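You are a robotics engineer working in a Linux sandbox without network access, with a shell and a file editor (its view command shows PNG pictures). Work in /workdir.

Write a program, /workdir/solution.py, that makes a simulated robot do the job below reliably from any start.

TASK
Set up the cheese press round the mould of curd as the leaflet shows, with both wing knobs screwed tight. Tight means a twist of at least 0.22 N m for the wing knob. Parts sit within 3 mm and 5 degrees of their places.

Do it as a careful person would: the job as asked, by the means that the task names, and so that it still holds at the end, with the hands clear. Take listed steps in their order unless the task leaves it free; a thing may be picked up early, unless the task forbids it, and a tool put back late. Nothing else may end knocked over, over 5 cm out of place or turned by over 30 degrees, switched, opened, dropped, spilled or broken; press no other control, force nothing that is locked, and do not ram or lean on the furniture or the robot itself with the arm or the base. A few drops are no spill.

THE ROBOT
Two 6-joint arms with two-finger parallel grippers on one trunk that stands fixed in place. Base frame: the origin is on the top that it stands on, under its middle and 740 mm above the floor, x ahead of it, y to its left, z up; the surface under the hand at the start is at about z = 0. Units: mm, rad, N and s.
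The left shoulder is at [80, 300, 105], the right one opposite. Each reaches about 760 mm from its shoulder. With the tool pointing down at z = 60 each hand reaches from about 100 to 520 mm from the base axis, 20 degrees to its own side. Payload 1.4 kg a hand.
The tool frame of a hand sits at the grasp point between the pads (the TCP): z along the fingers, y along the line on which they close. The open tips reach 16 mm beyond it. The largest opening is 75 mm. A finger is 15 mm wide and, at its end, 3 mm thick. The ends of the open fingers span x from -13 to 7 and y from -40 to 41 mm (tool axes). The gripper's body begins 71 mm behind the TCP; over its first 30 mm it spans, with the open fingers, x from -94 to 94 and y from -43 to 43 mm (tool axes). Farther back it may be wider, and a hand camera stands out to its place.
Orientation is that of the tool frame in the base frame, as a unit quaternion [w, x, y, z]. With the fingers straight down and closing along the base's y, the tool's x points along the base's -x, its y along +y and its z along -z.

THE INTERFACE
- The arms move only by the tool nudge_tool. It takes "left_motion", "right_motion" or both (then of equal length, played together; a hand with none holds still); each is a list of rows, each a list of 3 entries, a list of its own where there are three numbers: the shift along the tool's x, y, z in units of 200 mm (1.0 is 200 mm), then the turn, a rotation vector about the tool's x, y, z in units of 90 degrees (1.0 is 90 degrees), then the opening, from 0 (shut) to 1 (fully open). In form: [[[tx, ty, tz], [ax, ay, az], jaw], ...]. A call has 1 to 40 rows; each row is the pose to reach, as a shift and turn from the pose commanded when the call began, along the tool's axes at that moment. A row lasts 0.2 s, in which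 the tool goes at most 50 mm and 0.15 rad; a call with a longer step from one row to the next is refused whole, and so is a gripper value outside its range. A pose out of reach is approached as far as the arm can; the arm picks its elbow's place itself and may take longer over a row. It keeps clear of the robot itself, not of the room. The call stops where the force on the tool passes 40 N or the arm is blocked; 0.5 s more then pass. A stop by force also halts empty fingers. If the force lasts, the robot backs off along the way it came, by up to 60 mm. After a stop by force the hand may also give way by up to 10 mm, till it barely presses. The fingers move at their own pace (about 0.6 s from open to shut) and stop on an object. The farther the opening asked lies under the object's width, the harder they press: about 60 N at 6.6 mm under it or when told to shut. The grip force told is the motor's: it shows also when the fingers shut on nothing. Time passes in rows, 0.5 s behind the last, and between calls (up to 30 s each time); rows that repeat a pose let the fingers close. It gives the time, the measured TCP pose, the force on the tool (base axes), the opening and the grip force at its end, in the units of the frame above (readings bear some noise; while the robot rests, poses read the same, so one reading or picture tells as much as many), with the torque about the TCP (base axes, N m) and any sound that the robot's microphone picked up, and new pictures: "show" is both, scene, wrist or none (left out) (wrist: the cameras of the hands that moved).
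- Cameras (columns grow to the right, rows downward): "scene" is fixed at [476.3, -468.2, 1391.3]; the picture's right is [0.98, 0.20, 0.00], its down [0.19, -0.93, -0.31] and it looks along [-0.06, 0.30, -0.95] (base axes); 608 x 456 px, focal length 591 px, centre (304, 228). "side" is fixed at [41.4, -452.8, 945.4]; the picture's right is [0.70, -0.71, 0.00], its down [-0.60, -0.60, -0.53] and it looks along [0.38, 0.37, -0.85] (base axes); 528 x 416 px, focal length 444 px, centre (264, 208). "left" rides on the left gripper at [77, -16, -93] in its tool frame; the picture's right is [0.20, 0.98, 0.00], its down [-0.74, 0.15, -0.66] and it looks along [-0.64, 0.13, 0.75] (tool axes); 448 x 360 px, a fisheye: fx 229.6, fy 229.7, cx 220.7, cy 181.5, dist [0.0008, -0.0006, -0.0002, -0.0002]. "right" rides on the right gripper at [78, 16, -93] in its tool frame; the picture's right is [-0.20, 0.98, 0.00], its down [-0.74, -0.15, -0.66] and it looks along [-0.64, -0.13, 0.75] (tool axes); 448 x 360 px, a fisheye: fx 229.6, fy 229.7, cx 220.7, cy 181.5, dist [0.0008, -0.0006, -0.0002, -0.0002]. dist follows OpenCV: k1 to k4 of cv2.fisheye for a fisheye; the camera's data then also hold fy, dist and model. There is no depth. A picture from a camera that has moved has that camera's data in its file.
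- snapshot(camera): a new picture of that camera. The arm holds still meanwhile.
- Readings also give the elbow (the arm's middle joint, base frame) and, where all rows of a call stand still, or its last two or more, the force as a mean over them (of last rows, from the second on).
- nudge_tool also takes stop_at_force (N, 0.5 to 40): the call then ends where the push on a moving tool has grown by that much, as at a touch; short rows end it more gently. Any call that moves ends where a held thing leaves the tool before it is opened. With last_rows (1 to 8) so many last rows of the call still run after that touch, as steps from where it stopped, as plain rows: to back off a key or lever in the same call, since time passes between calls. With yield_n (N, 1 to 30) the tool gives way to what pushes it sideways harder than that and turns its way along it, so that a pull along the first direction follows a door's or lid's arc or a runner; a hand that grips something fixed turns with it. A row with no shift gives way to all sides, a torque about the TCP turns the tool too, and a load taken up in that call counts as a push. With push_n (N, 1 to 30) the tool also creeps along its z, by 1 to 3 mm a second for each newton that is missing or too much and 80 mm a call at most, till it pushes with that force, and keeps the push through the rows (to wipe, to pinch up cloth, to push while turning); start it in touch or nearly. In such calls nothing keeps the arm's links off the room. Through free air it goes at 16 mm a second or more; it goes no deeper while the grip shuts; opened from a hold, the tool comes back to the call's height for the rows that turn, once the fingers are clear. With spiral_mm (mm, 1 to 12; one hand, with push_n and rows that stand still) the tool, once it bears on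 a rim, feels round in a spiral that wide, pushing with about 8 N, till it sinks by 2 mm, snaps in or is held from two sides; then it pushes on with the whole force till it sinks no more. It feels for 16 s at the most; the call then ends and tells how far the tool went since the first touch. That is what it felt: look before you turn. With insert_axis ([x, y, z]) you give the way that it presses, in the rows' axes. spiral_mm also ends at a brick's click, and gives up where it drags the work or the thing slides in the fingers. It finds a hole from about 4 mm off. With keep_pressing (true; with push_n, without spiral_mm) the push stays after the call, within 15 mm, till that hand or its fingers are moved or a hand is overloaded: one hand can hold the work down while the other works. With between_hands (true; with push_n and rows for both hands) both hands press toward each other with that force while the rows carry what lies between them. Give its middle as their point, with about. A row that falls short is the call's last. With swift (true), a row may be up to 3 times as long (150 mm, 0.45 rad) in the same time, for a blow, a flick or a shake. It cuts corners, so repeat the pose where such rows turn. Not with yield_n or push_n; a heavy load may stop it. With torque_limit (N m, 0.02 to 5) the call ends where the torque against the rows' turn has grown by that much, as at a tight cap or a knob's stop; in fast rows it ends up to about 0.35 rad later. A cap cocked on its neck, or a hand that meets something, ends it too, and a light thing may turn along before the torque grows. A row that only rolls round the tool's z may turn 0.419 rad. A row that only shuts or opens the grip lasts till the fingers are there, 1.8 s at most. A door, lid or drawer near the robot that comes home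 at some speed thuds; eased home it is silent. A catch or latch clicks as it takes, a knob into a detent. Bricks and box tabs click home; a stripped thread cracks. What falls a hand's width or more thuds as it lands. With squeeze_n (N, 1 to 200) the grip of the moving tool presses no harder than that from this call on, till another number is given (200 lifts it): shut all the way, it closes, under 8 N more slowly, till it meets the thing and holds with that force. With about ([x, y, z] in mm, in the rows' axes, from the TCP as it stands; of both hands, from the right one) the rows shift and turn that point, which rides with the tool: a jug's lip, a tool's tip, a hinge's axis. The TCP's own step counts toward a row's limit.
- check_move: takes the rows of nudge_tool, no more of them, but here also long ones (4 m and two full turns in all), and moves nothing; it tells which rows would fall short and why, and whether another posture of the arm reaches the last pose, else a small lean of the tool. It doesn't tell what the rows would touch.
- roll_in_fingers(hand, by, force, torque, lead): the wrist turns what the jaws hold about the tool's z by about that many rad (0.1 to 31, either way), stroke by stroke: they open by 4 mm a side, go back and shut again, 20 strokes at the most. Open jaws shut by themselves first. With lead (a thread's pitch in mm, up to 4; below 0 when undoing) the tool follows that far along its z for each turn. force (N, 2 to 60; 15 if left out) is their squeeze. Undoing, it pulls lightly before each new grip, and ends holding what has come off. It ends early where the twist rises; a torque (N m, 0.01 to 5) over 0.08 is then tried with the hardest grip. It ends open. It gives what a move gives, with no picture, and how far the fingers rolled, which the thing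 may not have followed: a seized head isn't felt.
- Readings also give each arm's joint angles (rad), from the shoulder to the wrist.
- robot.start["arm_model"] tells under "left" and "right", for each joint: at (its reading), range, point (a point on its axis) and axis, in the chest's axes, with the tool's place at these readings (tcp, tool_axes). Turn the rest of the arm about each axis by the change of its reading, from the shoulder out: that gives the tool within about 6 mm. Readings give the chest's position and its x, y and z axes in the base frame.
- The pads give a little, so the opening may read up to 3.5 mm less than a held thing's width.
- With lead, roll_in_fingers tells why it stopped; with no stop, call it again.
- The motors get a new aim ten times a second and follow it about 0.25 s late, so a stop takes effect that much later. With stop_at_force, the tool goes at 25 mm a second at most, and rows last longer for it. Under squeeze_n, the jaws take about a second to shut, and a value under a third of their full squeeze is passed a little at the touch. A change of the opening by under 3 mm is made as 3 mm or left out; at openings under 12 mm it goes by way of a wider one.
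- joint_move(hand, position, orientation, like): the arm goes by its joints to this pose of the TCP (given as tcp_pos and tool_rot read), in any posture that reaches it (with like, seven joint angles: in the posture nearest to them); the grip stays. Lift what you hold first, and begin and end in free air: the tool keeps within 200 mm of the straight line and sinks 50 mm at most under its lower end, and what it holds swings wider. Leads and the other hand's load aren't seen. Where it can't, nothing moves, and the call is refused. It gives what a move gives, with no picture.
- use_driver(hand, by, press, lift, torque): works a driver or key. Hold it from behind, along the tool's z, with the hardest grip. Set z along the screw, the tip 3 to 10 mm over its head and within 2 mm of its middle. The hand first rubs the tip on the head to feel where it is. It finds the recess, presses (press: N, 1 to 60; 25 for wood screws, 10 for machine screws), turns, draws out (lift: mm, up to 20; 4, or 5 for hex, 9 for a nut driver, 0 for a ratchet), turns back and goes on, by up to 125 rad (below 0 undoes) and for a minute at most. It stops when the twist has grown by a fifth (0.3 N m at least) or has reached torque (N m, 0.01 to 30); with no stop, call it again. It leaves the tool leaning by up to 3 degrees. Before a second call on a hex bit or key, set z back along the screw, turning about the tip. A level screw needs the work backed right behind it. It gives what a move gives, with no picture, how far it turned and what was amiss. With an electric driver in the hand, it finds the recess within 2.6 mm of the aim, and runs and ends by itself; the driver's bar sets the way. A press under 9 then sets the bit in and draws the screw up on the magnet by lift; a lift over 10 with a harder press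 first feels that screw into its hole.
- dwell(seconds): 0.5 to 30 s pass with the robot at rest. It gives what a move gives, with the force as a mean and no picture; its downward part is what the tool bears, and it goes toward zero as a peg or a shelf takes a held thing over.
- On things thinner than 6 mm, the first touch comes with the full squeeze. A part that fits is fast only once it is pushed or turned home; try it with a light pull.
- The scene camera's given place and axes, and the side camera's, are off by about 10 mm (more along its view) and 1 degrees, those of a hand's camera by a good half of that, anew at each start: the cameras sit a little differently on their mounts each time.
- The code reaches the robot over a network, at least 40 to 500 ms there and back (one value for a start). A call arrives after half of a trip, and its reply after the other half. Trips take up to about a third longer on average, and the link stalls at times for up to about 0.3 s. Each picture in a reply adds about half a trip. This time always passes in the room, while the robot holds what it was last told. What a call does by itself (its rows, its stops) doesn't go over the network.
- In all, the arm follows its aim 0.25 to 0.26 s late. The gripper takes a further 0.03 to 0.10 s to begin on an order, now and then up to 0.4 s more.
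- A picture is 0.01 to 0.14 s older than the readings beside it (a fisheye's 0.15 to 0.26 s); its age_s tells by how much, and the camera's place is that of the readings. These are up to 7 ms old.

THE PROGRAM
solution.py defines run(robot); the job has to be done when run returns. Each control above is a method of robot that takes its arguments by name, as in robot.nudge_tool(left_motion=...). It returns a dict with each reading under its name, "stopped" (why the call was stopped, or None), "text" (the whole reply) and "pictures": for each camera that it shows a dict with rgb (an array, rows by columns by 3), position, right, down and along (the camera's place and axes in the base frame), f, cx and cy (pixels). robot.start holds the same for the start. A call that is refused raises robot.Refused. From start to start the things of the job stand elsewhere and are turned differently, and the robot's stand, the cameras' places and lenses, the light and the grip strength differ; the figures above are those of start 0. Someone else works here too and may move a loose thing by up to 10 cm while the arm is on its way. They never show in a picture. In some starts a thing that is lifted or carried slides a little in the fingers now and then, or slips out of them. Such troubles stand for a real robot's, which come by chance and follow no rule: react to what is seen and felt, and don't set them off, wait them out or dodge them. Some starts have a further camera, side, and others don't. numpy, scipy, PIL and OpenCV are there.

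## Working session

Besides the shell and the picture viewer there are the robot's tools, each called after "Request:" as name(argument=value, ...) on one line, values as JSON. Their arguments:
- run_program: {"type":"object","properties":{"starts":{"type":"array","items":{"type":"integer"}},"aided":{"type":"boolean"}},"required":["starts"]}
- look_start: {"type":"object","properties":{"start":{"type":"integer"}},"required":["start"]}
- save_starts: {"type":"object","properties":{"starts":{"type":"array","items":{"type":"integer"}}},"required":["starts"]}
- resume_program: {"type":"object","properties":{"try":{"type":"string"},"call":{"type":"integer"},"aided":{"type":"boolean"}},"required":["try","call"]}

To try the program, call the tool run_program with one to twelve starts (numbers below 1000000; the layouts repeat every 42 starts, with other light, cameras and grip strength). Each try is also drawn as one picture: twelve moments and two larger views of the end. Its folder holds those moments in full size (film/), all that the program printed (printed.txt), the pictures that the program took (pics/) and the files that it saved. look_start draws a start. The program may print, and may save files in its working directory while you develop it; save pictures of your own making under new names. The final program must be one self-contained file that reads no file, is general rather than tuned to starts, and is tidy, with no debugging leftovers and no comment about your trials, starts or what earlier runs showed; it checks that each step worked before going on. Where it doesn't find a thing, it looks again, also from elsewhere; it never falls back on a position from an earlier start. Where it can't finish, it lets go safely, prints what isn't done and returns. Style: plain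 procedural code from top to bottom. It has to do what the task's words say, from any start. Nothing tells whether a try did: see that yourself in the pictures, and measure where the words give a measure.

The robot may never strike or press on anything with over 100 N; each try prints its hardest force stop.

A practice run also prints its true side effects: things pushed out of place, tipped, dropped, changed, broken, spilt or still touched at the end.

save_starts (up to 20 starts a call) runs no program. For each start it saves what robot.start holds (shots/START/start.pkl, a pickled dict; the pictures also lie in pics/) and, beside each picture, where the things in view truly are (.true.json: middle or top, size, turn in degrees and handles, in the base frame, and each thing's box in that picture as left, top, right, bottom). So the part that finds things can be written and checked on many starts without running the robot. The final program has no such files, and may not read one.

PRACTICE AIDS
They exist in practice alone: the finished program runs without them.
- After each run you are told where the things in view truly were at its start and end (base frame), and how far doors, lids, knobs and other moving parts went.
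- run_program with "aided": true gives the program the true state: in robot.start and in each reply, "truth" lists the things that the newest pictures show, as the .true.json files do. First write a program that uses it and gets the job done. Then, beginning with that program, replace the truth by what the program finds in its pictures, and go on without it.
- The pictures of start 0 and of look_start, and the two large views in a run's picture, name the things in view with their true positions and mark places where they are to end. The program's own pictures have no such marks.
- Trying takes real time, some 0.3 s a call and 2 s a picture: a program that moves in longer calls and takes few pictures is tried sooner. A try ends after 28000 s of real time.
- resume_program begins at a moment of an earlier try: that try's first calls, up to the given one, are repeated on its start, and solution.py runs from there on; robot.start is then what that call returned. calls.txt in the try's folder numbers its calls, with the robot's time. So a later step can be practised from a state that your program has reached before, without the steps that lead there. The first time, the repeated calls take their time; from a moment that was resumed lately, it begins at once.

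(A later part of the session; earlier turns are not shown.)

```bash
cd /workdir && cat src/d_vision.py src/e_hand.py
```

```text
# ---------------------------------------------------------------- what is where: frames and their uncertainty

frames = {}
belief = Record(cov=np.zeros((0, 0)))


def new_block(sigmas):
    """Makes room in the filter for further unknowns and returns their indices."""
    n, k = len(belief.cov), len(sigmas)
    cov = np.zeros((n + k, n + k))
    cov[:n, :n], cov[n:, n:] = belief.cov, np.diag(np.square(sigmas))
    belief.cov = cov
    return np.arange(n, n + k)


def reset_block(block, cov):
    belief.cov[block, :], belief.cov[:, block] = 0, 0
    belief.cov[np.ix_(block, block)] = cov


def spread(T, sideways, height, lean, yaw):
    """Covariance, in the axes of the pose T, of errors along and about the room's axes."""
    R = np.kron(np.eye(2), T[:3, :3])
    return R.T @ np.diag(np.square([sideways, sideways, height, lean, lean, yaw]) + 1e-12) @ R


def world(name):
    return np.eye(4) if name is None else world(frames[name].parent) @ frames[name].T


def put(name, T, sigmas, parent=None, kind=None):
    """Declares a frame to be at the pose T in the room, fixed to a parent, with these errors (see spread)."""
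    if name not in frames:
        frames[name] = Record(kind=kind, block=new_block(np.zeros(6)), arm=None, seen=0.0)
    frame = frames[name]
    frame.parent, frame.T = parent, inv(world(parent)) @ T
    reset_block(frame.block, spread(T, *sigmas))


def loosen(name, *sigmas):
    block = frames[name].block
    belief.cov[np.ix_(block, block)] += spread(world(name), *sigmas)


def chain(name):
    return [] if name is None else [name] + chain(frames[name].parent)


def nudge_frames(step):
    for name, frame in frames.items():
        if frame.arm is not None:
            frame.arm.errors = frame.arm.errors + step[frame.block]
            locate_hand(name)
        elif len(frame.block) and step[frame.block].any():
            frame.T = frame.T @ pose(rot(step[frame.block[3:]]), step[frame.block[:3]])


def remember():
    return belief.cov.copy(), {name: (f.T, f.arm and f.arm.errors) for name, f in frames.items()}


def restore(memory):
    belief.cov = memory[0].copy()
    for name, (T, errors) in memory[1].items():
        frames[name].T = T
        if errors is not None:
            frames[name].arm.errors = errors


# ---------------------------------------------------------------- pictures and model edges

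def make_view(camera, picture):
    """A picture with its colour gradients: one channel of brightness, two of hue."""
    rgb = cv2.GaussianBlur(picture["rgb"].astype(np.float32), (0, 0), 0.7)
    level = rgb.mean(2, keepdims=True) + 20
    grey = cv2.GaussianBlur(level, (0, 0), 4.0)[..., None]
    hue = cv2.GaussianBlur((rgb + 20) / level, (0, 0), 2.0)
    gradients = []
    for dx, dy in ((1, 0), (0, 1)):
        g = cv2.Scharr(rgb, cv2.CV_32F, dx, dy, scale=1 / 32) / grey
        light = g.mean(2, keepdims=True)
        tint = g - light * hue
        gradients.append(np.dstack([light, 1.3 * (tint[..., 0] - tint[..., 2]), 2.0 * tint[..., 1]]))
    gx, gy = gradients
    tensor = np.dstack([(gx * gx).sum(2), (gx * gy).sum(2), (gy * gy).sum(2)])
    return Record(camera=camera, rgb=rgb, tensor=tensor, maps=None, fisheye=picture.get("model") == "fisheye",
                  f=picture["f"], centre=np.array([picture["cx"], picture["cy"]]) - 0.5, size=np.array(rgb.shape[1::-1]))


def project(view, points):
    """Pixels of points given in the camera's axes."""
    if view.fisheye:
        off = np.maximum(np.hypot(points[..., 0], points[..., 1]), 1e-9)
        return view.centre + points[..., :2] * (view.f * np.arctan2(off, points[..., 2]) / off)[..., None]
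    return view.centre + points[..., :2] * (view.f / np.maximum(points[..., 2], 1e-3))[..., None]


def in_picture(view, pixels, border=3):
    inside = ((pixels > border) & (pixels < view.size - 1 - border)).all(-1)
    return inside & (norm(pixels - view.centre) < 236 - border) if view.fisheye else inside


def hidden(eye, points, skip=(), hands=SIDE):
    """Which points of the room are hidden from the eye by the things and the arms."""
    covered = np.zeros(len(points), bool)
    ray, length = unit(points - eye), norm(points - eye)
    for name, frame in frames.items():
        if frame.kind is None or name in skip:
            continue
        shape, back = MODELS[frame.kind], inv(world(name))
        centre = apply(inv(back), shape.middle) - eye
        near = np.flatnonzero(~covered & (norm(centre - ray * np.clip(ray @ centre, 0, length)[:, None]) < shape.radius))
        for solid in shape.solids if len(near) else ():
            covered[near] |= length_inside(solid, apply(back, eye), apply(back, points[near])) > 0.6
    return covered | hidden_by_links(eye, ray, length, hands)


def model_edges(kind, eye, focal, spacing):
    """Edge points, directions and weights of a model seen from an eye in its own axes, about `spacing` pixels apart."""
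    shape = MODELS[kind]
    per_sample = EDGE_STEP * focal / max(norm(shape.middle - eye) - 0.4 * shape.radius, 40)
    edges = shape.edges[::max(1, int(round(spacing / per_sample)))]
    centre, direction, radius = edges[:, :3], edges[:, 3:6], edges[:, 6:7]
    to_eye = eye - centre
    to_eye -= direction * (to_eye * direction).sum(1, keepdims=True)
    sine = np.minimum(np.abs(radius) / np.maximum(norm(to_eye), 1e-6)[:, None], 1)
    points = centre + radius * np.sqrt(1 - sine ** 2) * np.cross(direction, unit(to_eye)) + np.abs(radius) * sine * unit(to_eye)
    return points, direction, edges[:, 7]


def outline(view, name, spacing=2.5):
    """The edge points of a thing that the view should show."""
    T, camera = world(name), world(view.camera)
    points, directions, weights = model_edges(frames[name].kind, apply(inv(T), camera[:3, 3]), view.f, spacing)
    local = apply(inv(camera) @ T, points)
    keep = in_picture(view, project(view, local))
    keep[keep] = ~hidden(camera[:3, 3], apply(T, points[keep]))
    return Record(view=view, name=name, points=points[keep], directions=directions[keep], weights=weights[keep])


def linearise(edges):
    """Pixels and normals of an outline, and how its pixels move with each unknown of the filter."""
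    view, T = edges.view, world(edges.name)
    back = inv(world(view.camera))
    points = apply(T, edges.points)
    local = apply(back, points)
    pixels = project(view, local)
    slope = np.stack([(project(view, local + 0.01 * axis) - pixels) / 0.01 for axis in back[:3, :3].T], -1)
    tangent = np.einsum("nij,nj->ni", slope, edges.directions @ T[:3, :3].T)
    normals = unit(tangent)[:, ::-1] * [1, -1]
    jacobian = np.zeros((len(points), 2, len(belief.cov)))
    carriers, viewers = chain(edges.name), chain(view.camera)
    for name in set(carriers) ^ set(viewers):
        frame, F = frames[name], world(name)
        if len(frame.block):
            along = slope @ F[:3, :3]
            twist = np.concatenate([along, np.cross(apply(inv(F), points)[:, None], along)], -1)
            jacobian[:, :, frame.block] = (1 if name in carriers else -1) * (twist if frame.arm is None else twist @ frame.arm.gain)
    facing = np.minimum(1, 1.5 * norm(tangent) / norm(slope.reshape(-1, 6)) * np.sqrt(2))
    return pixels, normals, jacobian, edges.weights * facing


def edge_strength(tensor, nx, ny):
    """Contrast across the normal (nx, ny), lessened where the picture's edge runs another way."""
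    across = np.maximum(tensor[..., 0] * nx * nx + 2 * tensor[..., 1] * nx * ny + tensor[..., 2] * ny * ny, 0)
    return np.sqrt(across) * (across / (tensor[..., 0] + tensor[..., 2] + 1e-5)) ** 2


def trust(strength):
    return strength ** 2 / (strength ** 2 + 0.06 ** 2)


def nearest_edges(view, pixels, normals, reach):
    """For each pixel the offset along its normal to the likeliest edge of the picture, and the trust in that edge."""
    offsets = np.arange(-np.ceil(2.5 * reach) - 1, np.ceil(2.5 * reach) + 1.1, 0.5)
    at = (pixels[:, None] + offsets[:, None] * normals[:, None]).astype(np.float32)
    s = edge_strength(cv2.remap(view.tensor, at[..., 0], at[..., 1], cv2.INTER_CUBIC), normals[:, :1], normals[:, 1:])
    before, mid, after = s[:, :-4], s[:, 2:-2], s[:, 4:]
    peak = (mid >= s[:, 1:-3]) & (mid > s[:, 3:-1])
    where = offsets[2:-2] + np.clip(0.5 * (before - after) / np.minimum(before - 2 * mid + after, -1e-9), -0.5, 0.5)
    best = (peak * trust(mid) * mid ** 0.5 * np.exp(-0.5 * (where / reach) ** 2)).argmax(1)
    rows = np.arange(len(pixels))
    return where[rows, best], (peak * trust(mid))[rows, best]


def agreement(edges):
    """The share of an outline that lies on edges of the picture."""
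    if len(edges.points) < 6:
        return 0.0
    pixels, normals, _, weights = linearise(edges)
    offset, found = nearest_edges(edges.view, pixels, normals, 1.0)
    return float(weights @ (found * np.exp(-0.5 * (offset / 0.9) ** 2)) / weights.sum())


def refine(outlines, start=None, reaches=(2.5, 2.0, 1.5, 1.0, 0.8, 0.8)):
    """One iterated Kalman update, which pulls the outlines onto the edges of their pictures."""
    outlines = [edges for edges in outlines if len(edges.points) >= 6]
    if not outlines:
        return
    n = len(belief.cov)
    total = np.zeros(n) if start is None else start.copy()
    nudge_frames(total)
    for reach in reaches:
        information, pull = np.zeros((n, n)), np.zeros(n)
        for edges in outlines:
            pixels, normals, jacobian, weights = linearise(edges)
            offset, found = nearest_edges(edges.view, pixels, normals, reach)
            used = np.flatnonzero(jacobian.any((0, 1)))
            rows = np.einsum("ni,nij->nj", normals, jacobian[:, :, used])
            weights = weights * found / (1 + (offset / reach) ** 2) ** 2
            weights *= 1 / (0.6 ** 2 * (1 + weights.sum() / 60))
            information[np.ix_(used, used)] += (rows.T * weights) @ rows
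            pull[used] += (rows.T * weights) @ (offset + rows @ total[used])
        cov = np.linalg.solve(np.eye(n) + belief.cov @ information, belief.cov)
        step = cov @ pull - total
        nudge_frames(step)
        total += step
    belief.cov = (cov + cov.T) / 2


def edge_maps(view):
    """Trust in an edge near each pixel, for eight directions, less what any place thereabouts would score."""
    if view.maps is None:
        maps = []
        for a in np.arange(8) * np.pi / 8:
            m = cv2.GaussianBlur(cv2.dilate(trust(edge_strength(view.tensor, np.cos(a), np.sin(a))).astype(np.float32), np.ones((2, 2))), (0, 0), 1.0)
            maps.append(m - 0.7 * cv2.blur(m, (25, 25)))
        view.maps = np.pad(np.array(maps), ((0, 0), (1, 1), (1, 1)))
    return view.maps


def map_scores(view, pixels, normals, weights):
    """Mean edge score of outlines given as pixels of shape (..., n, 2)."""
    maps = edge_maps(view)
    direction = np.round(np.arctan2(normals[..., 1], normals[..., 0]) * 8 / np.pi).astype(int) % 8
    x, y = (np.clip(pixels[..., k] + 2, 0, view.size[k] + 1).astype(int) for k in (0, 1))
    return maps[direction, y, x] @ weights / weights.sum()


def first_guesses(outlines, count=4):
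    """Steps of the filter that bring the outlines of one view near its edges, from a search along the main uncertainties."""
    view = outlines[0].view
    pixels, normals, jacobian, weights = (np.concatenate(part) for part in zip(*map(linearise, outlines)))
    used = np.flatnonzero(jacobian.any((0, 1)))
    if not len(used):
        return [None]
    pick = np.unique(np.linspace(0, len(pixels) - 1, 160).astype(int))
    pixels, normals, jacobian, weights = pixels[pick], normals[pick], jacobian[pick][:, :, used], weights[pick]
    values, vectors = np.linalg.eigh(belief.cov[np.ix_(used, used)])
    root = vectors * np.sqrt(np.maximum(values, 0))
    across = np.einsum("ni,nij->nj", normals, jacobian) @ root
    sizes, modes = np.linalg.svd(across / np.sqrt(len(pixels)), full_matrices=False)[1:]
    if sizes[0] < 0.8:
        return [None]
    sizes, modes = sizes[:6], modes[:6][sizes[:6] > 0.3]
    sizes = sizes[:len(modes)]
    motion = np.moveaxis(jacobian @ (root @ modes.T), -1, 0).reshape(len(modes), -1).astype(np.float32)

    def rate(z):
        moved = pixels.astype(np.float32) + (z.astype(np.float32) @ motion).reshape(len(z), -1, 2)
        return map_scores(view, moved, normals, weights) - 0.004 * (z ** 2).sum(1)

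    step = 1.3
    while np.prod(2 * np.floor(3 * sizes[:3] / step) + 1) > 30000:
        step *= 1.1
    axes = [np.arange(-int(3 * s / step), int(3 * s / step) + 1) * step / s if k < 3 else [0.0] for k, s in enumerate(sizes)]
    grid = np.stack(np.meshgrid(*axes, indexing="ij"), -1).reshape(-1, len(sizes))
    scores = np.concatenate([rate(part) for part in np.array_split(grid, len(grid) // 3000 + 1)])
    found, random = [], np.random.default_rng(0)
    for _ in range(3 * count):
        z = grid[scores.argmax()]
        scores[norm((grid - z) * sizes) < 2.2 * step] = -9
        for scale in (2.0, 1.5, 1.0, 0.7, 0.5):
            trials = z + np.vstack([0 * z, random.normal(size=(100, len(z))) * np.minimum(scale / sizes, 0.5 * scale)])
            rates = rate(trials)
            z = trials[rates.argmax()]
        found.append((rates.max(), z))
    found.sort(key=lambda item: -item[0])
    gain = belief.cov[:, used] @ (vectors / np.sqrt(np.maximum(values, 1e-14)) * (values > 1e-14)) @ modes.T
    kept = []
    for score, z in found:
        if score > 0.7 * found[0][0] - 0.02 and all(norm((z - other) * sizes) > 1.5 for other in kept):
            kept.append(z)
    return [gain @ z for z in kept[:count]]


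def match(view, names, least=0.0):
    """Fits these things to a view and returns how well they agree with it; a fit worse than `least` is undone."""
    before, best = remember(), (least, None)
    outlines = [edges for edges in (outline(view, name) for name in names) if len(edges.points) >= 6]
    if not outlines:
        return 0.0
    for guess in first_guesses(outlines):
        if guess is not None:
            nudge_frames(guess)
            outlines = [outline(view, edges.name) for edges in outlines]
            restore(before)
        refine(outlines, guess)
        score = np.average([agreement(edges) for edges in outlines], weights=[np.sqrt(len(e.points) + 1e-9) for e in outlines])
        if score > best[0]:
            best = score, remember()
        restore(before)
    if best[1] is None:
        return 0.0
    restore(best[1])
    return best[0]


# ---------------------------------------------------------------- the hands in the filter
# An arm's errors are six joint offsets, a shift of its foot, and a small twist of the tool that changes with posture.

CAMERA_MOUNT = {"left": pose(rot([-0.5991, -0.4877, 1.304]), (77.5, -16.0, -93.5)),
                "right": pose(rot([-0.5151, -0.6324, 1.6898]), (77.5, 16.0, -93.5))}
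POSTURE_SIGMAS = np.r_[[2.0] * 3, [0.4 * DEG] * 3]
ARM_SIGMAS = np.r_[[1.6 * DEG] * 6, 6, 6, 5, POSTURE_SIGMAS]
arms = {}


def add_hand(hand, q, gap):
    arms[hand] = Record(q=q, command=q, errors=np.zeros(15), gain=None, bias=np.zeros(6), jaw=1.0, held=None, weight=0.0)
    frames[hand] = Record(kind="palm", parent=None, T=None, block=new_block(ARM_SIGMAS), arm=arms[hand])
    locate_hand(hand)
    put(hand + " camera", world(hand) @ CAMERA_MOUNT[hand], (5, 5, 0.5 * DEG, 0.5 * DEG), hand)
    for name in fingers(hand):
        frames[name] = Record(kind="finger_" + name[-1], parent=hand, T=None, block=np.zeros(0, int), arm=None)
    set_gap(hand, gap)


def fingers(hand):
    return [hand + " finger a", hand + " finger b"]


def set_gap(hand, gap):
    arms[hand].gap = gap
    for name, side in zip(fingers(hand), (1, -1)):
        frames[name].T = shift(0, side * (gap / 2 if gap > 0.4 else -1.15), 0)


def posture_twist(hand):
    return pose(rot(arms[hand].errors[12:]), arms[hand].errors[9:12])


def true_pose(hand, q):
    """Where the tool really is at these joint readings."""
    errors = arms[hand].errors
    return shift(*errors[6:9]) @ fk(hand, q + errors[:6]) @ posture_twist(hand)


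def joints_for(hand, T):
    """The joint readings at which the tool really is at T."""
    errors = arms[hand].errors
    return ik(hand, shift(*-errors[6:9]) @ T @ inv(posture_twist(hand))) - errors[:6]


def locate_hand(hand):
    arm = arms[hand]
    frames[hand].T = true_pose(hand, arm.q)
    arm.gain = np.hstack([arm_jacobian(hand, arm.q + arm.errors[:6]), np.eye(6)[:, :3] @ frames[hand].T[:3, :3].T, np.eye(6)])


def hand_moved(hand, q):
    """Takes a new joint reading; what was known of the posture's twist fades with the way gone."""
    arm, block = arms[hand], frames[hand].block[9:]
    way = norm(q - arm.q)
    keep = np.exp(-way / 1.2 - 0.02 * min(way / (2 * DEG), 1))
    belief.cov[block, :] *= keep
    belief.cov[:, block] *= keep
    belief.cov[block, block] += (1 - keep ** 2) * POSTURE_SIGMAS ** 2
    arm.q, arm.errors = q, arm.errors * np.r_[np.ones(9), np.full(6, keep)]
    locate_hand(hand)


# ---------------------------------------------------------------- the arms as balls, and how far they are from things

def finger_balls():
    balls = []
    for z in (14.6, 11, 7, 2, -4, -11, -19, -28, -38, -50):
        front, back, inner, outer = (np.interp(-z, -FINGER[:, 0], FINGER[:, k]) for k in range(1, 5))
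        r = (outer - inner) / 2
        balls += [(x, inner + r, z, r) for x in np.linspace(front - r, back + r, int((front - back - 2 * r) / max(3.5, 1.2 * r)) + 2)]
    return np.array(balls)


FINGER_BALLS = finger_balls()
BODY_BALLS = np.array([(x, y, -73, 15) for x in np.linspace(-85, -7, 6) for y in np.linspace(-34, 34, 5)]
                      + [(-44, 0, z, 34) for z in (-108, -135)] + [(-78, y, -95, 22) for y in (-10, 10)])
CAMERA_BALLS = np.array([(84, -18, -104, 22)] + [(-10 + 80 * t, -16 * t, -120 + 12 * t, 10) for t in np.linspace(0, 1, 8)])
LINK_BALLS = [(0, t, 45) for t in (0.1, 0.4, 0.7)] + [(1, 0, 55)] + [(1, t, 48) for t in (0.2, 0.4, 0.6, 0.8)] + [(2, 0, 48), (2, 0.5, 48), (2, 1, 44)]
FIXTURES = model(tube(52, 0, 80), tube(40, 80, 220, x=-25), box((770, 1200), (-2000, 2000), (0, 2000)),
                 *[box((22, 98), (y - 102, y + 102), (0, 14)) for y in (-300, 300)]).solids


def hand_balls(hand, gap):
    """Rows of centre and radius in the tool frame."""
    opened = FINGER_BALLS + [0, gap / 2, 0, 0]
    return np.vstack([opened, opened * [1, -1, 1, 1], BODY_BALLS, CAMERA_BALLS * [1, SIDE[hand], 1, 1]])


def link_balls(hand, q):
    errors = arms[hand].errors
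    joints = arm_points(hand, q + errors[:6])
    centres = np.stack([joints[k] + t * (joints[k + 1] - joints[k]) for k, t, _ in LINK_BALLS], -2) + errors[6:9]
    return centres, np.array([r for _, _, r in LINK_BALLS], float)


def thing_balls(kind, T):
    edges = MODELS[kind].edges
    edges = edges[::max(3, len(edges) // 120)]
    return np.column_stack([apply(T, edges[:, :3]), np.abs(edges[:, 6]) * (np.abs(edges[:, 6]) < 5)])


def carried_balls(hand, gap=None):
    held = arms[hand].held
    balls = hand_balls(hand, arms[hand].gap if gap is None else gap)
    return balls if held is None else np.vstack([balls, thing_balls(frames[held].kind, frames[held].T)])


def hidden_by_links(eye, ray, length, hands):
    covered = np.zeros(len(ray), bool)
    for hand in set(hands) & set(arms):
        centres, radii = link_balls(hand, arms[hand].q)
        centres, radii = np.vstack([centres, apply(world(hand), CAMERA_BALLS[:, :3] * [1, SIDE[hand], 1])]) - eye, np.r_[radii, CAMERA_BALLS[:, 3] - 2]
        if norm(centres[len(LINK_BALLS)]) < 40:
            centres, radii = centres[:len(LINK_BALLS) - 3], radii[:len(LINK_BALLS) - 3]
        along = np.clip(ray @ centres.T, 0, length[:, None])
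        covered |= (norm(centres - ray[:, None] * along[..., None]) < radii).any(1)
    return covered


def things():
    """The names of the things that are known and are not in a hand."""
    return [name for name, frame in frames.items() if frame.kind and not set(chain(name)) & set(SIDE)]


def clearance(hand, qs, balls, ignore=(), extra=(), other_arm=True, limit=40.0):
    """For rows of joint readings: the least distance of the arm, and of these balls in its tool frame, from everything."""
    T = true_pose(hand, qs)
    links, link_radii = link_balls(hand, qs)
    points = np.concatenate([balls[:, :3] @ np.swapaxes(T[:, :3, :3], 1, 2) + T[:, None, :3, 3], links[:, 3:]], 1).astype(np.float32)
    radii = np.r_[balls[:, 3], link_radii[3:]]
    least = np.minimum((points[..., 2] - radii).min(1), limit)
    rows, points, radii = np.repeat(np.arange(len(qs)), len(radii)), points.reshape(-1, 3), np.tile(radii, len(qs))
    obstacles = [([solid], solid.corners, np.eye(4)) for solid in FIXTURES]
    for kind, where in [(frames[name].kind, world(name)) for name in things() if name not in ignore] + list(extra):
        obstacles.append((MODELS[kind].solids, MODELS[kind].corners, where))
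    x, y, z = points.T.copy()
    z -= radii
    for solids, corners, where in obstacles:
        low, high = apply(where, corners).min(0) - limit, apply(where, corners).max(0) + limit
        near = np.flatnonzero(z < high[2])
        near = near[(x[near] + radii[near] > low[0]) & (x[near] - radii[near] < high[0])]
        near = near[(y[near] + radii[near] > low[1]) & (y[near] - radii[near] < high[1])]
        if len(near):
            local = apply(inv(where), points[near])
            np.minimum.at(least, rows[near], np.min([solid_distance(solid, local) for solid in solids], 0) - radii[near])
    mine, my_radii = coarse_balls(hand, T, links, link_radii)
    least = np.minimum(least, (norm(mine[:, len(link_radii) - 1:, None] - links[:, None, :3]) - my_radii[len(link_radii) - 1:, None] - 45).min((1, 2)) + 15)
    if other_arm:
        other = OTHER[hand]
        theirs, their_radii = coarse_balls(other, world(other), *link_balls(other, arms[other].q))
        least = np.minimum(least, (norm(mine[:, :, None] - theirs) - my_radii[:, None] - their_radii).min((1, 2)) - 10)
    return least


def coarse_balls(hand, T, links, link_radii):
    balls = np.array([(-44, 0, -120, 45), (-44, 0, -65, 78), (-8, 0, -12, 48), (84, -18 * SIDE[hand], -104, 25), (35, -8 * SIDE[hand], -112, 25)], float)
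    if arms[hand].held:
        shape, where = MODELS[frames[arms[hand].held].kind], frames[arms[hand].held].T
        balls = np.vstack([balls, [(*apply(where, shape.middle + [x, 0, 0]), min(shape.radius, 60)) for x in np.array([-0.7, 0, 0.7]) * shape.radius * (shape.radius > 100)]])
    centres = balls[:, :3] @ np.swapaxes(T[..., :3, :3], -1, -2) + T[..., None, :3, 3]
    return np.concatenate([links, centres], -2), np.r_[link_radii, balls[:, 3]]
```

```bash
cd /workdir && cat src/f_motion.py src/g_rest.py src/h_look.py
```

```text
# ---------------------------------------------------------------- moving the arms
# The joints are soft and have friction, so each command leads its aim by the friction in the way that the joint is to
# go, by the give under the load and the wanted push, and by a learnt remainder.

STIFFNESS = np.array([80.0, 80, 80, 10, 10, 10]) * 1000
FRICTION = np.array([0.42, 0.9, 0.9, 0.9, 0.75, 0.9]) * DEG
link = Record(robot=None, reply=None)


class Setback(Exception):
    """A step did not work and may be tried again."""


def read_joints(reply, hand):
    w, x, y, z = reply[hand + "_tool_rot"]
    return ik(hand, pose(Rotation.from_quat([x, y, z, w]).as_matrix(), reply[hand + "_tcp_pos"]))


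def take_readings(reply):
    link.reply = reply
    for hand in SIDE:
        hand_moved(hand, read_joints(reply, hand))
        set_gap(hand, reply[hand + "_finger_gap"])


def give(hand, q, force, point, torque=(0, 0, 0)):
    """How far the joints' commands must lead for this force and torque (room's axes, N and N mm) at a point of the tool."""
    R = true_pose(hand, q)[:3, :3]
    force = R.T @ force
    return arm_jacobian(hand, q + arms[hand].errors[:6]).T @ np.r_[force, np.cross(point, force) + R.T @ torque] / STIFFNESS


def load_give(hand, q):
    arm = arms[hand]
    if arm.held is None:
        return 0.0
    return give(hand, q, arm.weight * UP, apply(frames[arm.held].T, MODELS[frames[arm.held].kind].middle))


def send(hand, commands, jaws, **options):
    """Plays joint commands as rows; ends with a setback if the robot stops them."""
    arm, rows, last = arms[hand], [], arms[hand].command
    for command, jaw in zip(commands, np.broadcast_to(jaws, len(commands))):
        command = np.clip(command, JOINT_LOW + [0, 0, FOREARM_BEND + 0.1, 0, 0, 0] + 0.01, JOINT_HIGH - 0.01)
        step = inv(fk(hand, last)) @ fk(hand, command)
        n = int(max(norm(step[:3, 3]) / 45, norm(rotvec(step[:3, :3])) / 0.135)) + 1
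        rows += [(last + (command - last) * (k + 1) / n, float(jaw)) for k in range(n)]
        last = command
    for first in range(0, len(rows), 40):
        part, back = rows[first:first + 40], inv(fk(hand, arm.command))
        steps = [back @ fk(hand, command) for command, _ in part]
        motion = [[(step[:3, 3] / 200).tolist(), (rotvec(step[:3, :3]) / (np.pi / 2)).tolist(), jaw] for step, (_, jaw) in zip(steps, part)]
        take_readings(link.robot.nudge_tool(**{hand + "_motion": motion}, **options))
        arm.command, arm.jaw = part[-1]
        if link.reply["stopped"]:
            arm.command = arm.q
            raise Setback(link.reply["stopped"])


def drive(hand, qs, leads=0.0, jaws=None, learn=True, **options):
    """Takes the joints through these readings, one a row; `leads` are further leads of the commands, for a push."""
    arm, commands, lean = arms[hand], [], np.zeros(6)
    for before, q in zip([arm.q, *qs], qs):
        lean = np.clip(lean + (q - before) / (0.2 * DEG), -1, 1)
        commands.append(q + arm.bias + FRICTION * lean + load_give(hand, q))
    send(hand, np.array(commands) + leads, arm.jaw if jaws is None else jaws, **options)
    if learn:
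        arm.bias = np.clip(arm.bias + 0.45 * np.clip(qs[-1] - arm.q, -1.5 * DEG, 1.5 * DEG) * (np.abs(lean) > 0.9), -4 * DEG, 4 * DEG)


def eased(length, step):
    """Fractions of a way, one a row, that start and end gently."""
    places, at = [], 0.0
    while at < length - 0.05 * step or not places:
        at += min(step, 0.45 * step + 0.8 * at, 0.2 * step + 0.45 * (length - at))
        places.append(min(at / max(length, 1e-6), 1))
    return np.array(places[:-1] + [1.0])


def way_length(A, B):
    return max(norm(A[:3, 3] - B[:3, 3]), 280 * norm(rotvec(A[:3, :3].T @ B[:3, :3])))


def straight(hand, A, B, step):
    qs = joints_for(hand, np.array([blend(A, B, t) for t in eased(way_length(A, B), step)]))
    if joint_room(qs).min() < -0.02:
        raise Setback(f"the {hand} arm can't reach that far")
    return qs


def glide(hand, T, step=12.0, **options):
    """Moves the tool in a straight line, `step` mm a row."""
    drive(hand, straight(hand, world(hand), T, step), **options)


def settle(hand, T, within, points=np.zeros((1, 3)), tries=3):
    """Corrects the tool till these points of it are as near to their places as asked, and returns how near they are."""
    for attempt in range(tries + 1):
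        off = norm((apply(world(hand), points) - apply(T, points)) * [1, 1, 0.4]).max()
        if off < within or attempt == tries:
            return off
        q = straight(hand, T, T, 1)[-1]
        drive(hand, [(arms[hand].q + q) / 2, q])


def set_jaws(hand, opening, **options):
    send(hand, [arms[hand].command] * 2, opening / 75, **options)


# ---------------------------------------------------------------- paths through free air
# Paths run in stances: the tool's bearing, distance and height from the arm's foot, and its swing, lean and tilt.

STANCE_SCALE = np.array([400, 1, 1, 170, 200, 200])


def stance_of(hand, T):
    p, y = T[:3, 3] - arm_foot(hand), T[:3, 1]
    swing, lean = np.arctan2(-y[0], y[1]), np.arcsin(y[2])
    z = (rz(swing) @ rx(lean)).T @ T[:3, 2]
    return np.array([heading(p), np.hypot(p[0], p[1]), p[2], wrap(swing - heading(p)), lean, np.arctan2(z[0], -z[2])])


def stance_poses(hand, stances):
    bearing, distance, height, swing, lean, tilt = np.asarray(stances, float).T
    T = np.tile(np.eye(4), (len(bearing), 1, 1))
    T[:, :3, :3] = Rotation.from_euler("ZXY", np.column_stack([bearing + swing, lean, -tilt])).as_matrix() @ DOWN
    T[:, :3, 3] = arm_foot(hand) + np.column_stack([distance * np.cos(bearing), distance * np.sin(bearing), height])
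    return T


def plan_path(hand, goal, balls, margin):
    """Grows two trees of stances, from here and from the goal, till they meet. Returns a path that keeps a margin from
    everything, as rows of stance and clearance, or None."""
    ends = np.array([stance_of(hand, world(hand)), stance_of(hand, goal)]) * STANCE_SCALE
    end_room = clearance(hand, joints_for(hand, stance_poses(hand, ends / STANCE_SCALE)), balls)
    floor = min(ends[:, 2].min() - 5, 130)
    sway = np.array([120, 110, 130, 110, 30, 90]) * ([1, 1, 1, 1, 0.3, 0.3] if arms[hand].held in ("mould", "dish") else np.ones(6))
    random = np.random.default_rng(1)

    def free(points):
        qs = joints_for(hand, stance_poses(hand, points / STANCE_SCALE))
        away = norm(points[:, None] - ends)
        good = (joint_room(qs) > np.minimum(0.05, 0.001 * away.min(1) - 0.03)) & (points[:, 2] > floor)
        if good.any():
            good[good] = clearance(hand, qs[good], balls, limit=margin + 1) > np.minimum(margin, (end_room - 2 + 0.12 * away[good]).min(1))
        return good

    def between(a, b):
        return a + (b - a) * np.linspace(0, 1, int(norm(b - a) / 12) + 2)[:, None]

    def shortened(path):
        for _ in range(40):
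            i, j = np.sort(random.choice(len(path), 2, replace=False))
            leg = between(path[i], path[j])
            if norm(path[j] - path[i]) < 0.97 * norm(np.diff(path[i:j + 1], axis=0)).sum() and free(leg).all():
                path = np.vstack([path[:i], leg, path[j + 1:]])
        qs = joints_for(hand, stance_poses(hand, path / STANCE_SCALE))
        return np.column_stack([path / STANCE_SCALE, clearance(hand, qs, balls)])

    trees, tried = [[ends[:1]], [ends[1:]]], set()
    for _ in range(40):
        tips = [np.array([branch[-1] for branch in tree]) for tree in trees]
        gaps = norm(tips[0][:, None] - tips[1])
        pairs = [divmod(k, len(tips[1])) for k in np.argsort(gaps.ravel())[:len(tried) + 4].tolist()]
        for i, j in [pair for pair in pairs if pair not in tried][:4]:
            tried.add((i, j))
            bridge = between(tips[0][i], tips[1][j])
            if free(bridge).all():
                return shortened(np.vstack([trees[0][i][:-1], bridge, trees[1][j][-2::-1]]))
        for tree, nodes, others in zip(trees, tips, tips[::-1]):
            aims = np.vstack([nodes[random.integers(len(nodes), size=16)], others[random.integers(len(others), size=8)]])
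            aims += random.normal(size=aims.shape) * sway + [0, 0, 40, 0, 0, 0]
            aims[:, 4:] = np.clip(aims[:, 4:], ends[:, 4:].min(0) - 2 * sway[4:], ends[:, 4:].max(0) + 2 * sway[4:])
            roots = norm(aims[:, None] - nodes).argmin(1)
            shoots = nodes[roots, None] + unit(aims - nodes[roots])[:, None] * (12 * np.arange(1, 9)[:, None])
            lengths = free(shoots.reshape(-1, 6)).reshape(len(aims), -1).cumprod(1).sum(1)
            tree += [np.vstack([tree[root], shoot[:n]]) for root, shoot, n in zip(roots, shoots, lengths) if n]
    return None


def travel(hand, goal, opening=None):
    """Takes the tool to a pose round whatever is in the way, the slower the nearer it passes."""
    arm = arms[hand]
    balls = carried_balls(hand) if opening is None else np.vstack([carried_balls(hand), hand_balls(hand, opening)[:2 * len(FINGER_BALLS)]])
    path = plan_path(hand, goal, balls, 24)
    if path is None:
        path = plan_path(hand, goal, balls, 12)
    if path is None:
        raise Setback(f"the {hand} arm finds no free way")
    poses = stance_poses(hand, path[:, :6])
    qs = joints_for(hand, poses)
    steps = np.maximum([way_length(A, B) for A, B in zip(poses, poses[1:])], 260 * np.abs(np.diff(qs, axis=0)).max(1))
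    speed = np.clip(1.1 * minimum_filter1d(path[1:, 6], 5), 12, 28 if arm.held else 38)
    rows = np.r_[0, np.cumsum(steps / speed + 1e-6)]
    at = eased(rows[-1], 1.0) * rows[-1]
    qs = np.column_stack([np.interp(np.r_[at, at[-1]], rows, q) for q in qs.T])
    drive(hand, qs, jaws=None if opening is None else opening / 75, learn=False)


# ---------------------------------------------------------------- how the parts may lie

def resting(kind, R):
    """The pose of a part that lies on the top turned so, with its middle over the origin."""
    shape = MODELS[kind]
    return pose(R, (*-(R @ shape.middle)[:2] * (abs(R[2, 2]) < 0.9), -(shape.corners @ R[2]).min()))


RESTING = {kind: [resting(kind, np.eye(3))] for kind in MODELS}
for lying in ("spring", "pin", "knob"):
    RESTING[lying].append(resting(lying, rx(np.pi / 2)))


# ---------------------------------------------------------------- looking

SEEN = 0.3
ROUND = ("mould", "follower", "block", "spring", "washer", "pin")


def take_view(camera):
    picture = link.robot.snapshot(camera=camera)["pictures"][camera]
    if camera + " camera" not in frames:
        left, _, right = np.linalg.svd(np.array([picture["right"], picture["down"], picture["along"]]).T)
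        put(camera + " camera", pose(left @ right, picture["position"]), (12, 20, 1.2 * DEG, 1.2 * DEG))
    view = make_view(camera + " camera", picture)
    view.picture = picture  #D
    return view


def doubt(name):
    """The standard error of a thing's own place."""
    block = frames[name].block
    return np.sqrt(belief.cov[block[:3], block[:3]].max())


def shaken(name, mm):
    """Allows for a thing having shifted by about that much on what it stands on."""
    shape = MODELS[frames[name].kind]
    upright = abs(world(name)[2, 2]) > 0.9
    loosen(name, mm, 0.1 * mm, 0.0, 0.0 if frames[name].kind in ROUND and upright else min(mm / shape.radius, 0.2))


def slid(name, mm):
    """Allows for a held thing having slid and swivelled between the pads."""
    frame = frames[name]
    swivel = min(mm * 1.2 * DEG, 8 * DEG)
    back = inv(frame.T)
    turn = np.vstack([np.cross(back[:3, 3], back[:3, :3].T).T, back[:3, :3]])
    ways = np.hstack([np.vstack([back[:3, :3], np.zeros((3, 3))]) * [mm, 0.2 * mm, mm], turn * [0.4 * swivel, swivel, 0.4 * swivel]])
    if frame.kind in ROUND:
        ways[5] = 0
    belief.cov[np.ix_(frame.block, frame.block)] += ways @ ways.T


def shown(view, name):
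    """Whether enough of a thing is in the view to judge it."""
    shape = MODELS[frames[name].kind]
    size = shape.radius * view.f / norm(apply(world(name), shape.middle) - world(view.camera)[:3, 3])
    return size > 5 and len(outline(view, name).points) > max(12, 1.0 * min(size, 60))


def look(camera, *wanted):
    """Takes a picture and corrects the filter by it. Returns how well each thing that should show agrees with it."""
    view = take_view(camera)
    eye = world(view.camera)[:3, 3]
    for name in things():
        shaken(name, 0.1)
    if camera in SIDE and arms[camera].gap > 30 and not arms[camera].held and doubt(view.camera) > 0.35:
        match(view, fingers(camera), SEEN)
    held = [arm.held for arm in arms.values() if arm.held]
    if camera in SIDE and arms[camera].held:
        match(view, [arms[camera].held], SEEN)
    around = sorted(things(), key=lambda name: norm(apply(world(name), MODELS[frames[name].kind].middle) - eye) - 2 * MODELS[frames[name].kind].radius)
    around = [name for name in around if name != "leaflet" and shown(view, name)]
    around = [name for k, name in enumerate(around) if k < 9 or name in wanted]
    known = [name for name in around if doubt(name) < 1.6] or around
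    before = remember()
    match(view, known)
    if min([agreement(outline(view, name)) for name in known], default=1) < SEEN:
        known = [name for name in known if agreement(outline(view, name)) >= SEEN]
        restore(before)
        match(view, known)
    for name in around:
        if name not in known or doubt(name) > 1:
            match(view, [name], SEEN + 0.05)
    for hand in SIDE:
        if hand != camera and norm(world(hand)[:3, 3] - eye) < 420:
            match(view, fingers(hand) + [name for name in held if name == arms[hand].held], SEEN)
    found = {name: agreement(outline(view, name)) for name in around + [name for name in held if shown(view, name)]}
    trace_view(view, found, wanted)  #D
    return found


PARKED = {hand: stance_poses(hand, [(65 * DEG * side, 230, 240, 0, 0, 20 * DEG)])[0] for hand, side in SIDE.items()}


def park(hand):
    if way_length(world(hand), PARKED[hand]) > 40:
        travel(hand, PARKED[hand])


def room_beside(hand, qs, other_poses):
    """The clearance of these joint readings, with the other tool where it is and at each of the given poses."""
    other, balls = arms[OTHER[hand]], carried_balls(hand, 75)
    room, now = clearance(hand, qs, balls, limit=60), other.q
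    for T in other_poses:
        other.q = joints_for(OTHER[hand], T)
        locate_hand(OTHER[hand])
        room = np.minimum(room, clearance(hand, qs, balls[:1], things(), limit=60))
    other.q = now
    locate_hand(OTHER[hand])
    return room


def viewpoints(hand, points, distance, steepness, across=None, other_poses=()):
    """Tool poses from which the hand's camera sees the points, the best first: near to the given distance and
    steepness, and if possible square to the direction `across`."""
    random, n, target = np.random.default_rng(2), 4000, np.mean(points, 0)
    bearing = heading(target - arm_foot(hand)) + random.uniform(-1.7, 1.7, n)
    steep, far = np.clip(steepness + random.normal(size=n) * 0.3, 0.1, 1.5), distance * np.exp(random.uniform(-0.1, 0.8, n))
    ray = np.column_stack([np.cos(bearing) * np.cos(steep), np.sin(bearing) * np.cos(steep), -np.sin(steep)])
    angles = np.column_stack([bearing + np.pi / 2, np.pi / 2 + steep, random.normal(size=n) * 0.6, -random.uniform(15, 27, n) * DEG])
    R = Rotation.from_euler("ZXZ", angles[:, :3]).as_matrix() @ Rotation.from_euler("x", angles[:, 3:]).as_matrix()
    T = np.tile(np.eye(4), (n, 1, 1))
    T[:, :3, :3], T[:, :3, 3] = R, target - ray * far[:, None]
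    T = T @ inv(frames[hand + " camera"].T)
    qs = joints_for(hand, T)
    cost = 2 * np.log(far / distance) + (steep - steepness) ** 2 + 0.15 * angles[:, 2] ** 2
    if across is not None:
        cost += 2.5 * (np.cos(bearing - heading(across))) ** 2
    best = [k for k in np.argsort(cost) if joint_room(qs[k]) > 0.12 and T[k, 2, 3] > 70 and abs(T[k, 2, 1]) < 0.85][:150]
    best = [k for k, room in zip(best, room_beside(hand, qs[best], other_poses) if best else []) if room > 32][:40]
    own = [hand] + fingers(hand)
    for k in best:
        cost[k] += 4 * hidden(target - ray[k] * far[k], np.array(points), own, [OTHER[hand]]).mean()
    return [T[k] for k in sorted(best, key=lambda k: cost[k])]


def go_and_see(hand, points, distance, steepness, across=None, other_poses=()):
    """Takes the hand to where its camera sees the points; tells whether there is such a place."""
    for T in viewpoints(hand, points, distance, steepness, across, other_poses)[:3]:
        try:
            travel(hand, T, 75)
            return True
        except Setback:
            continue
    return False
```

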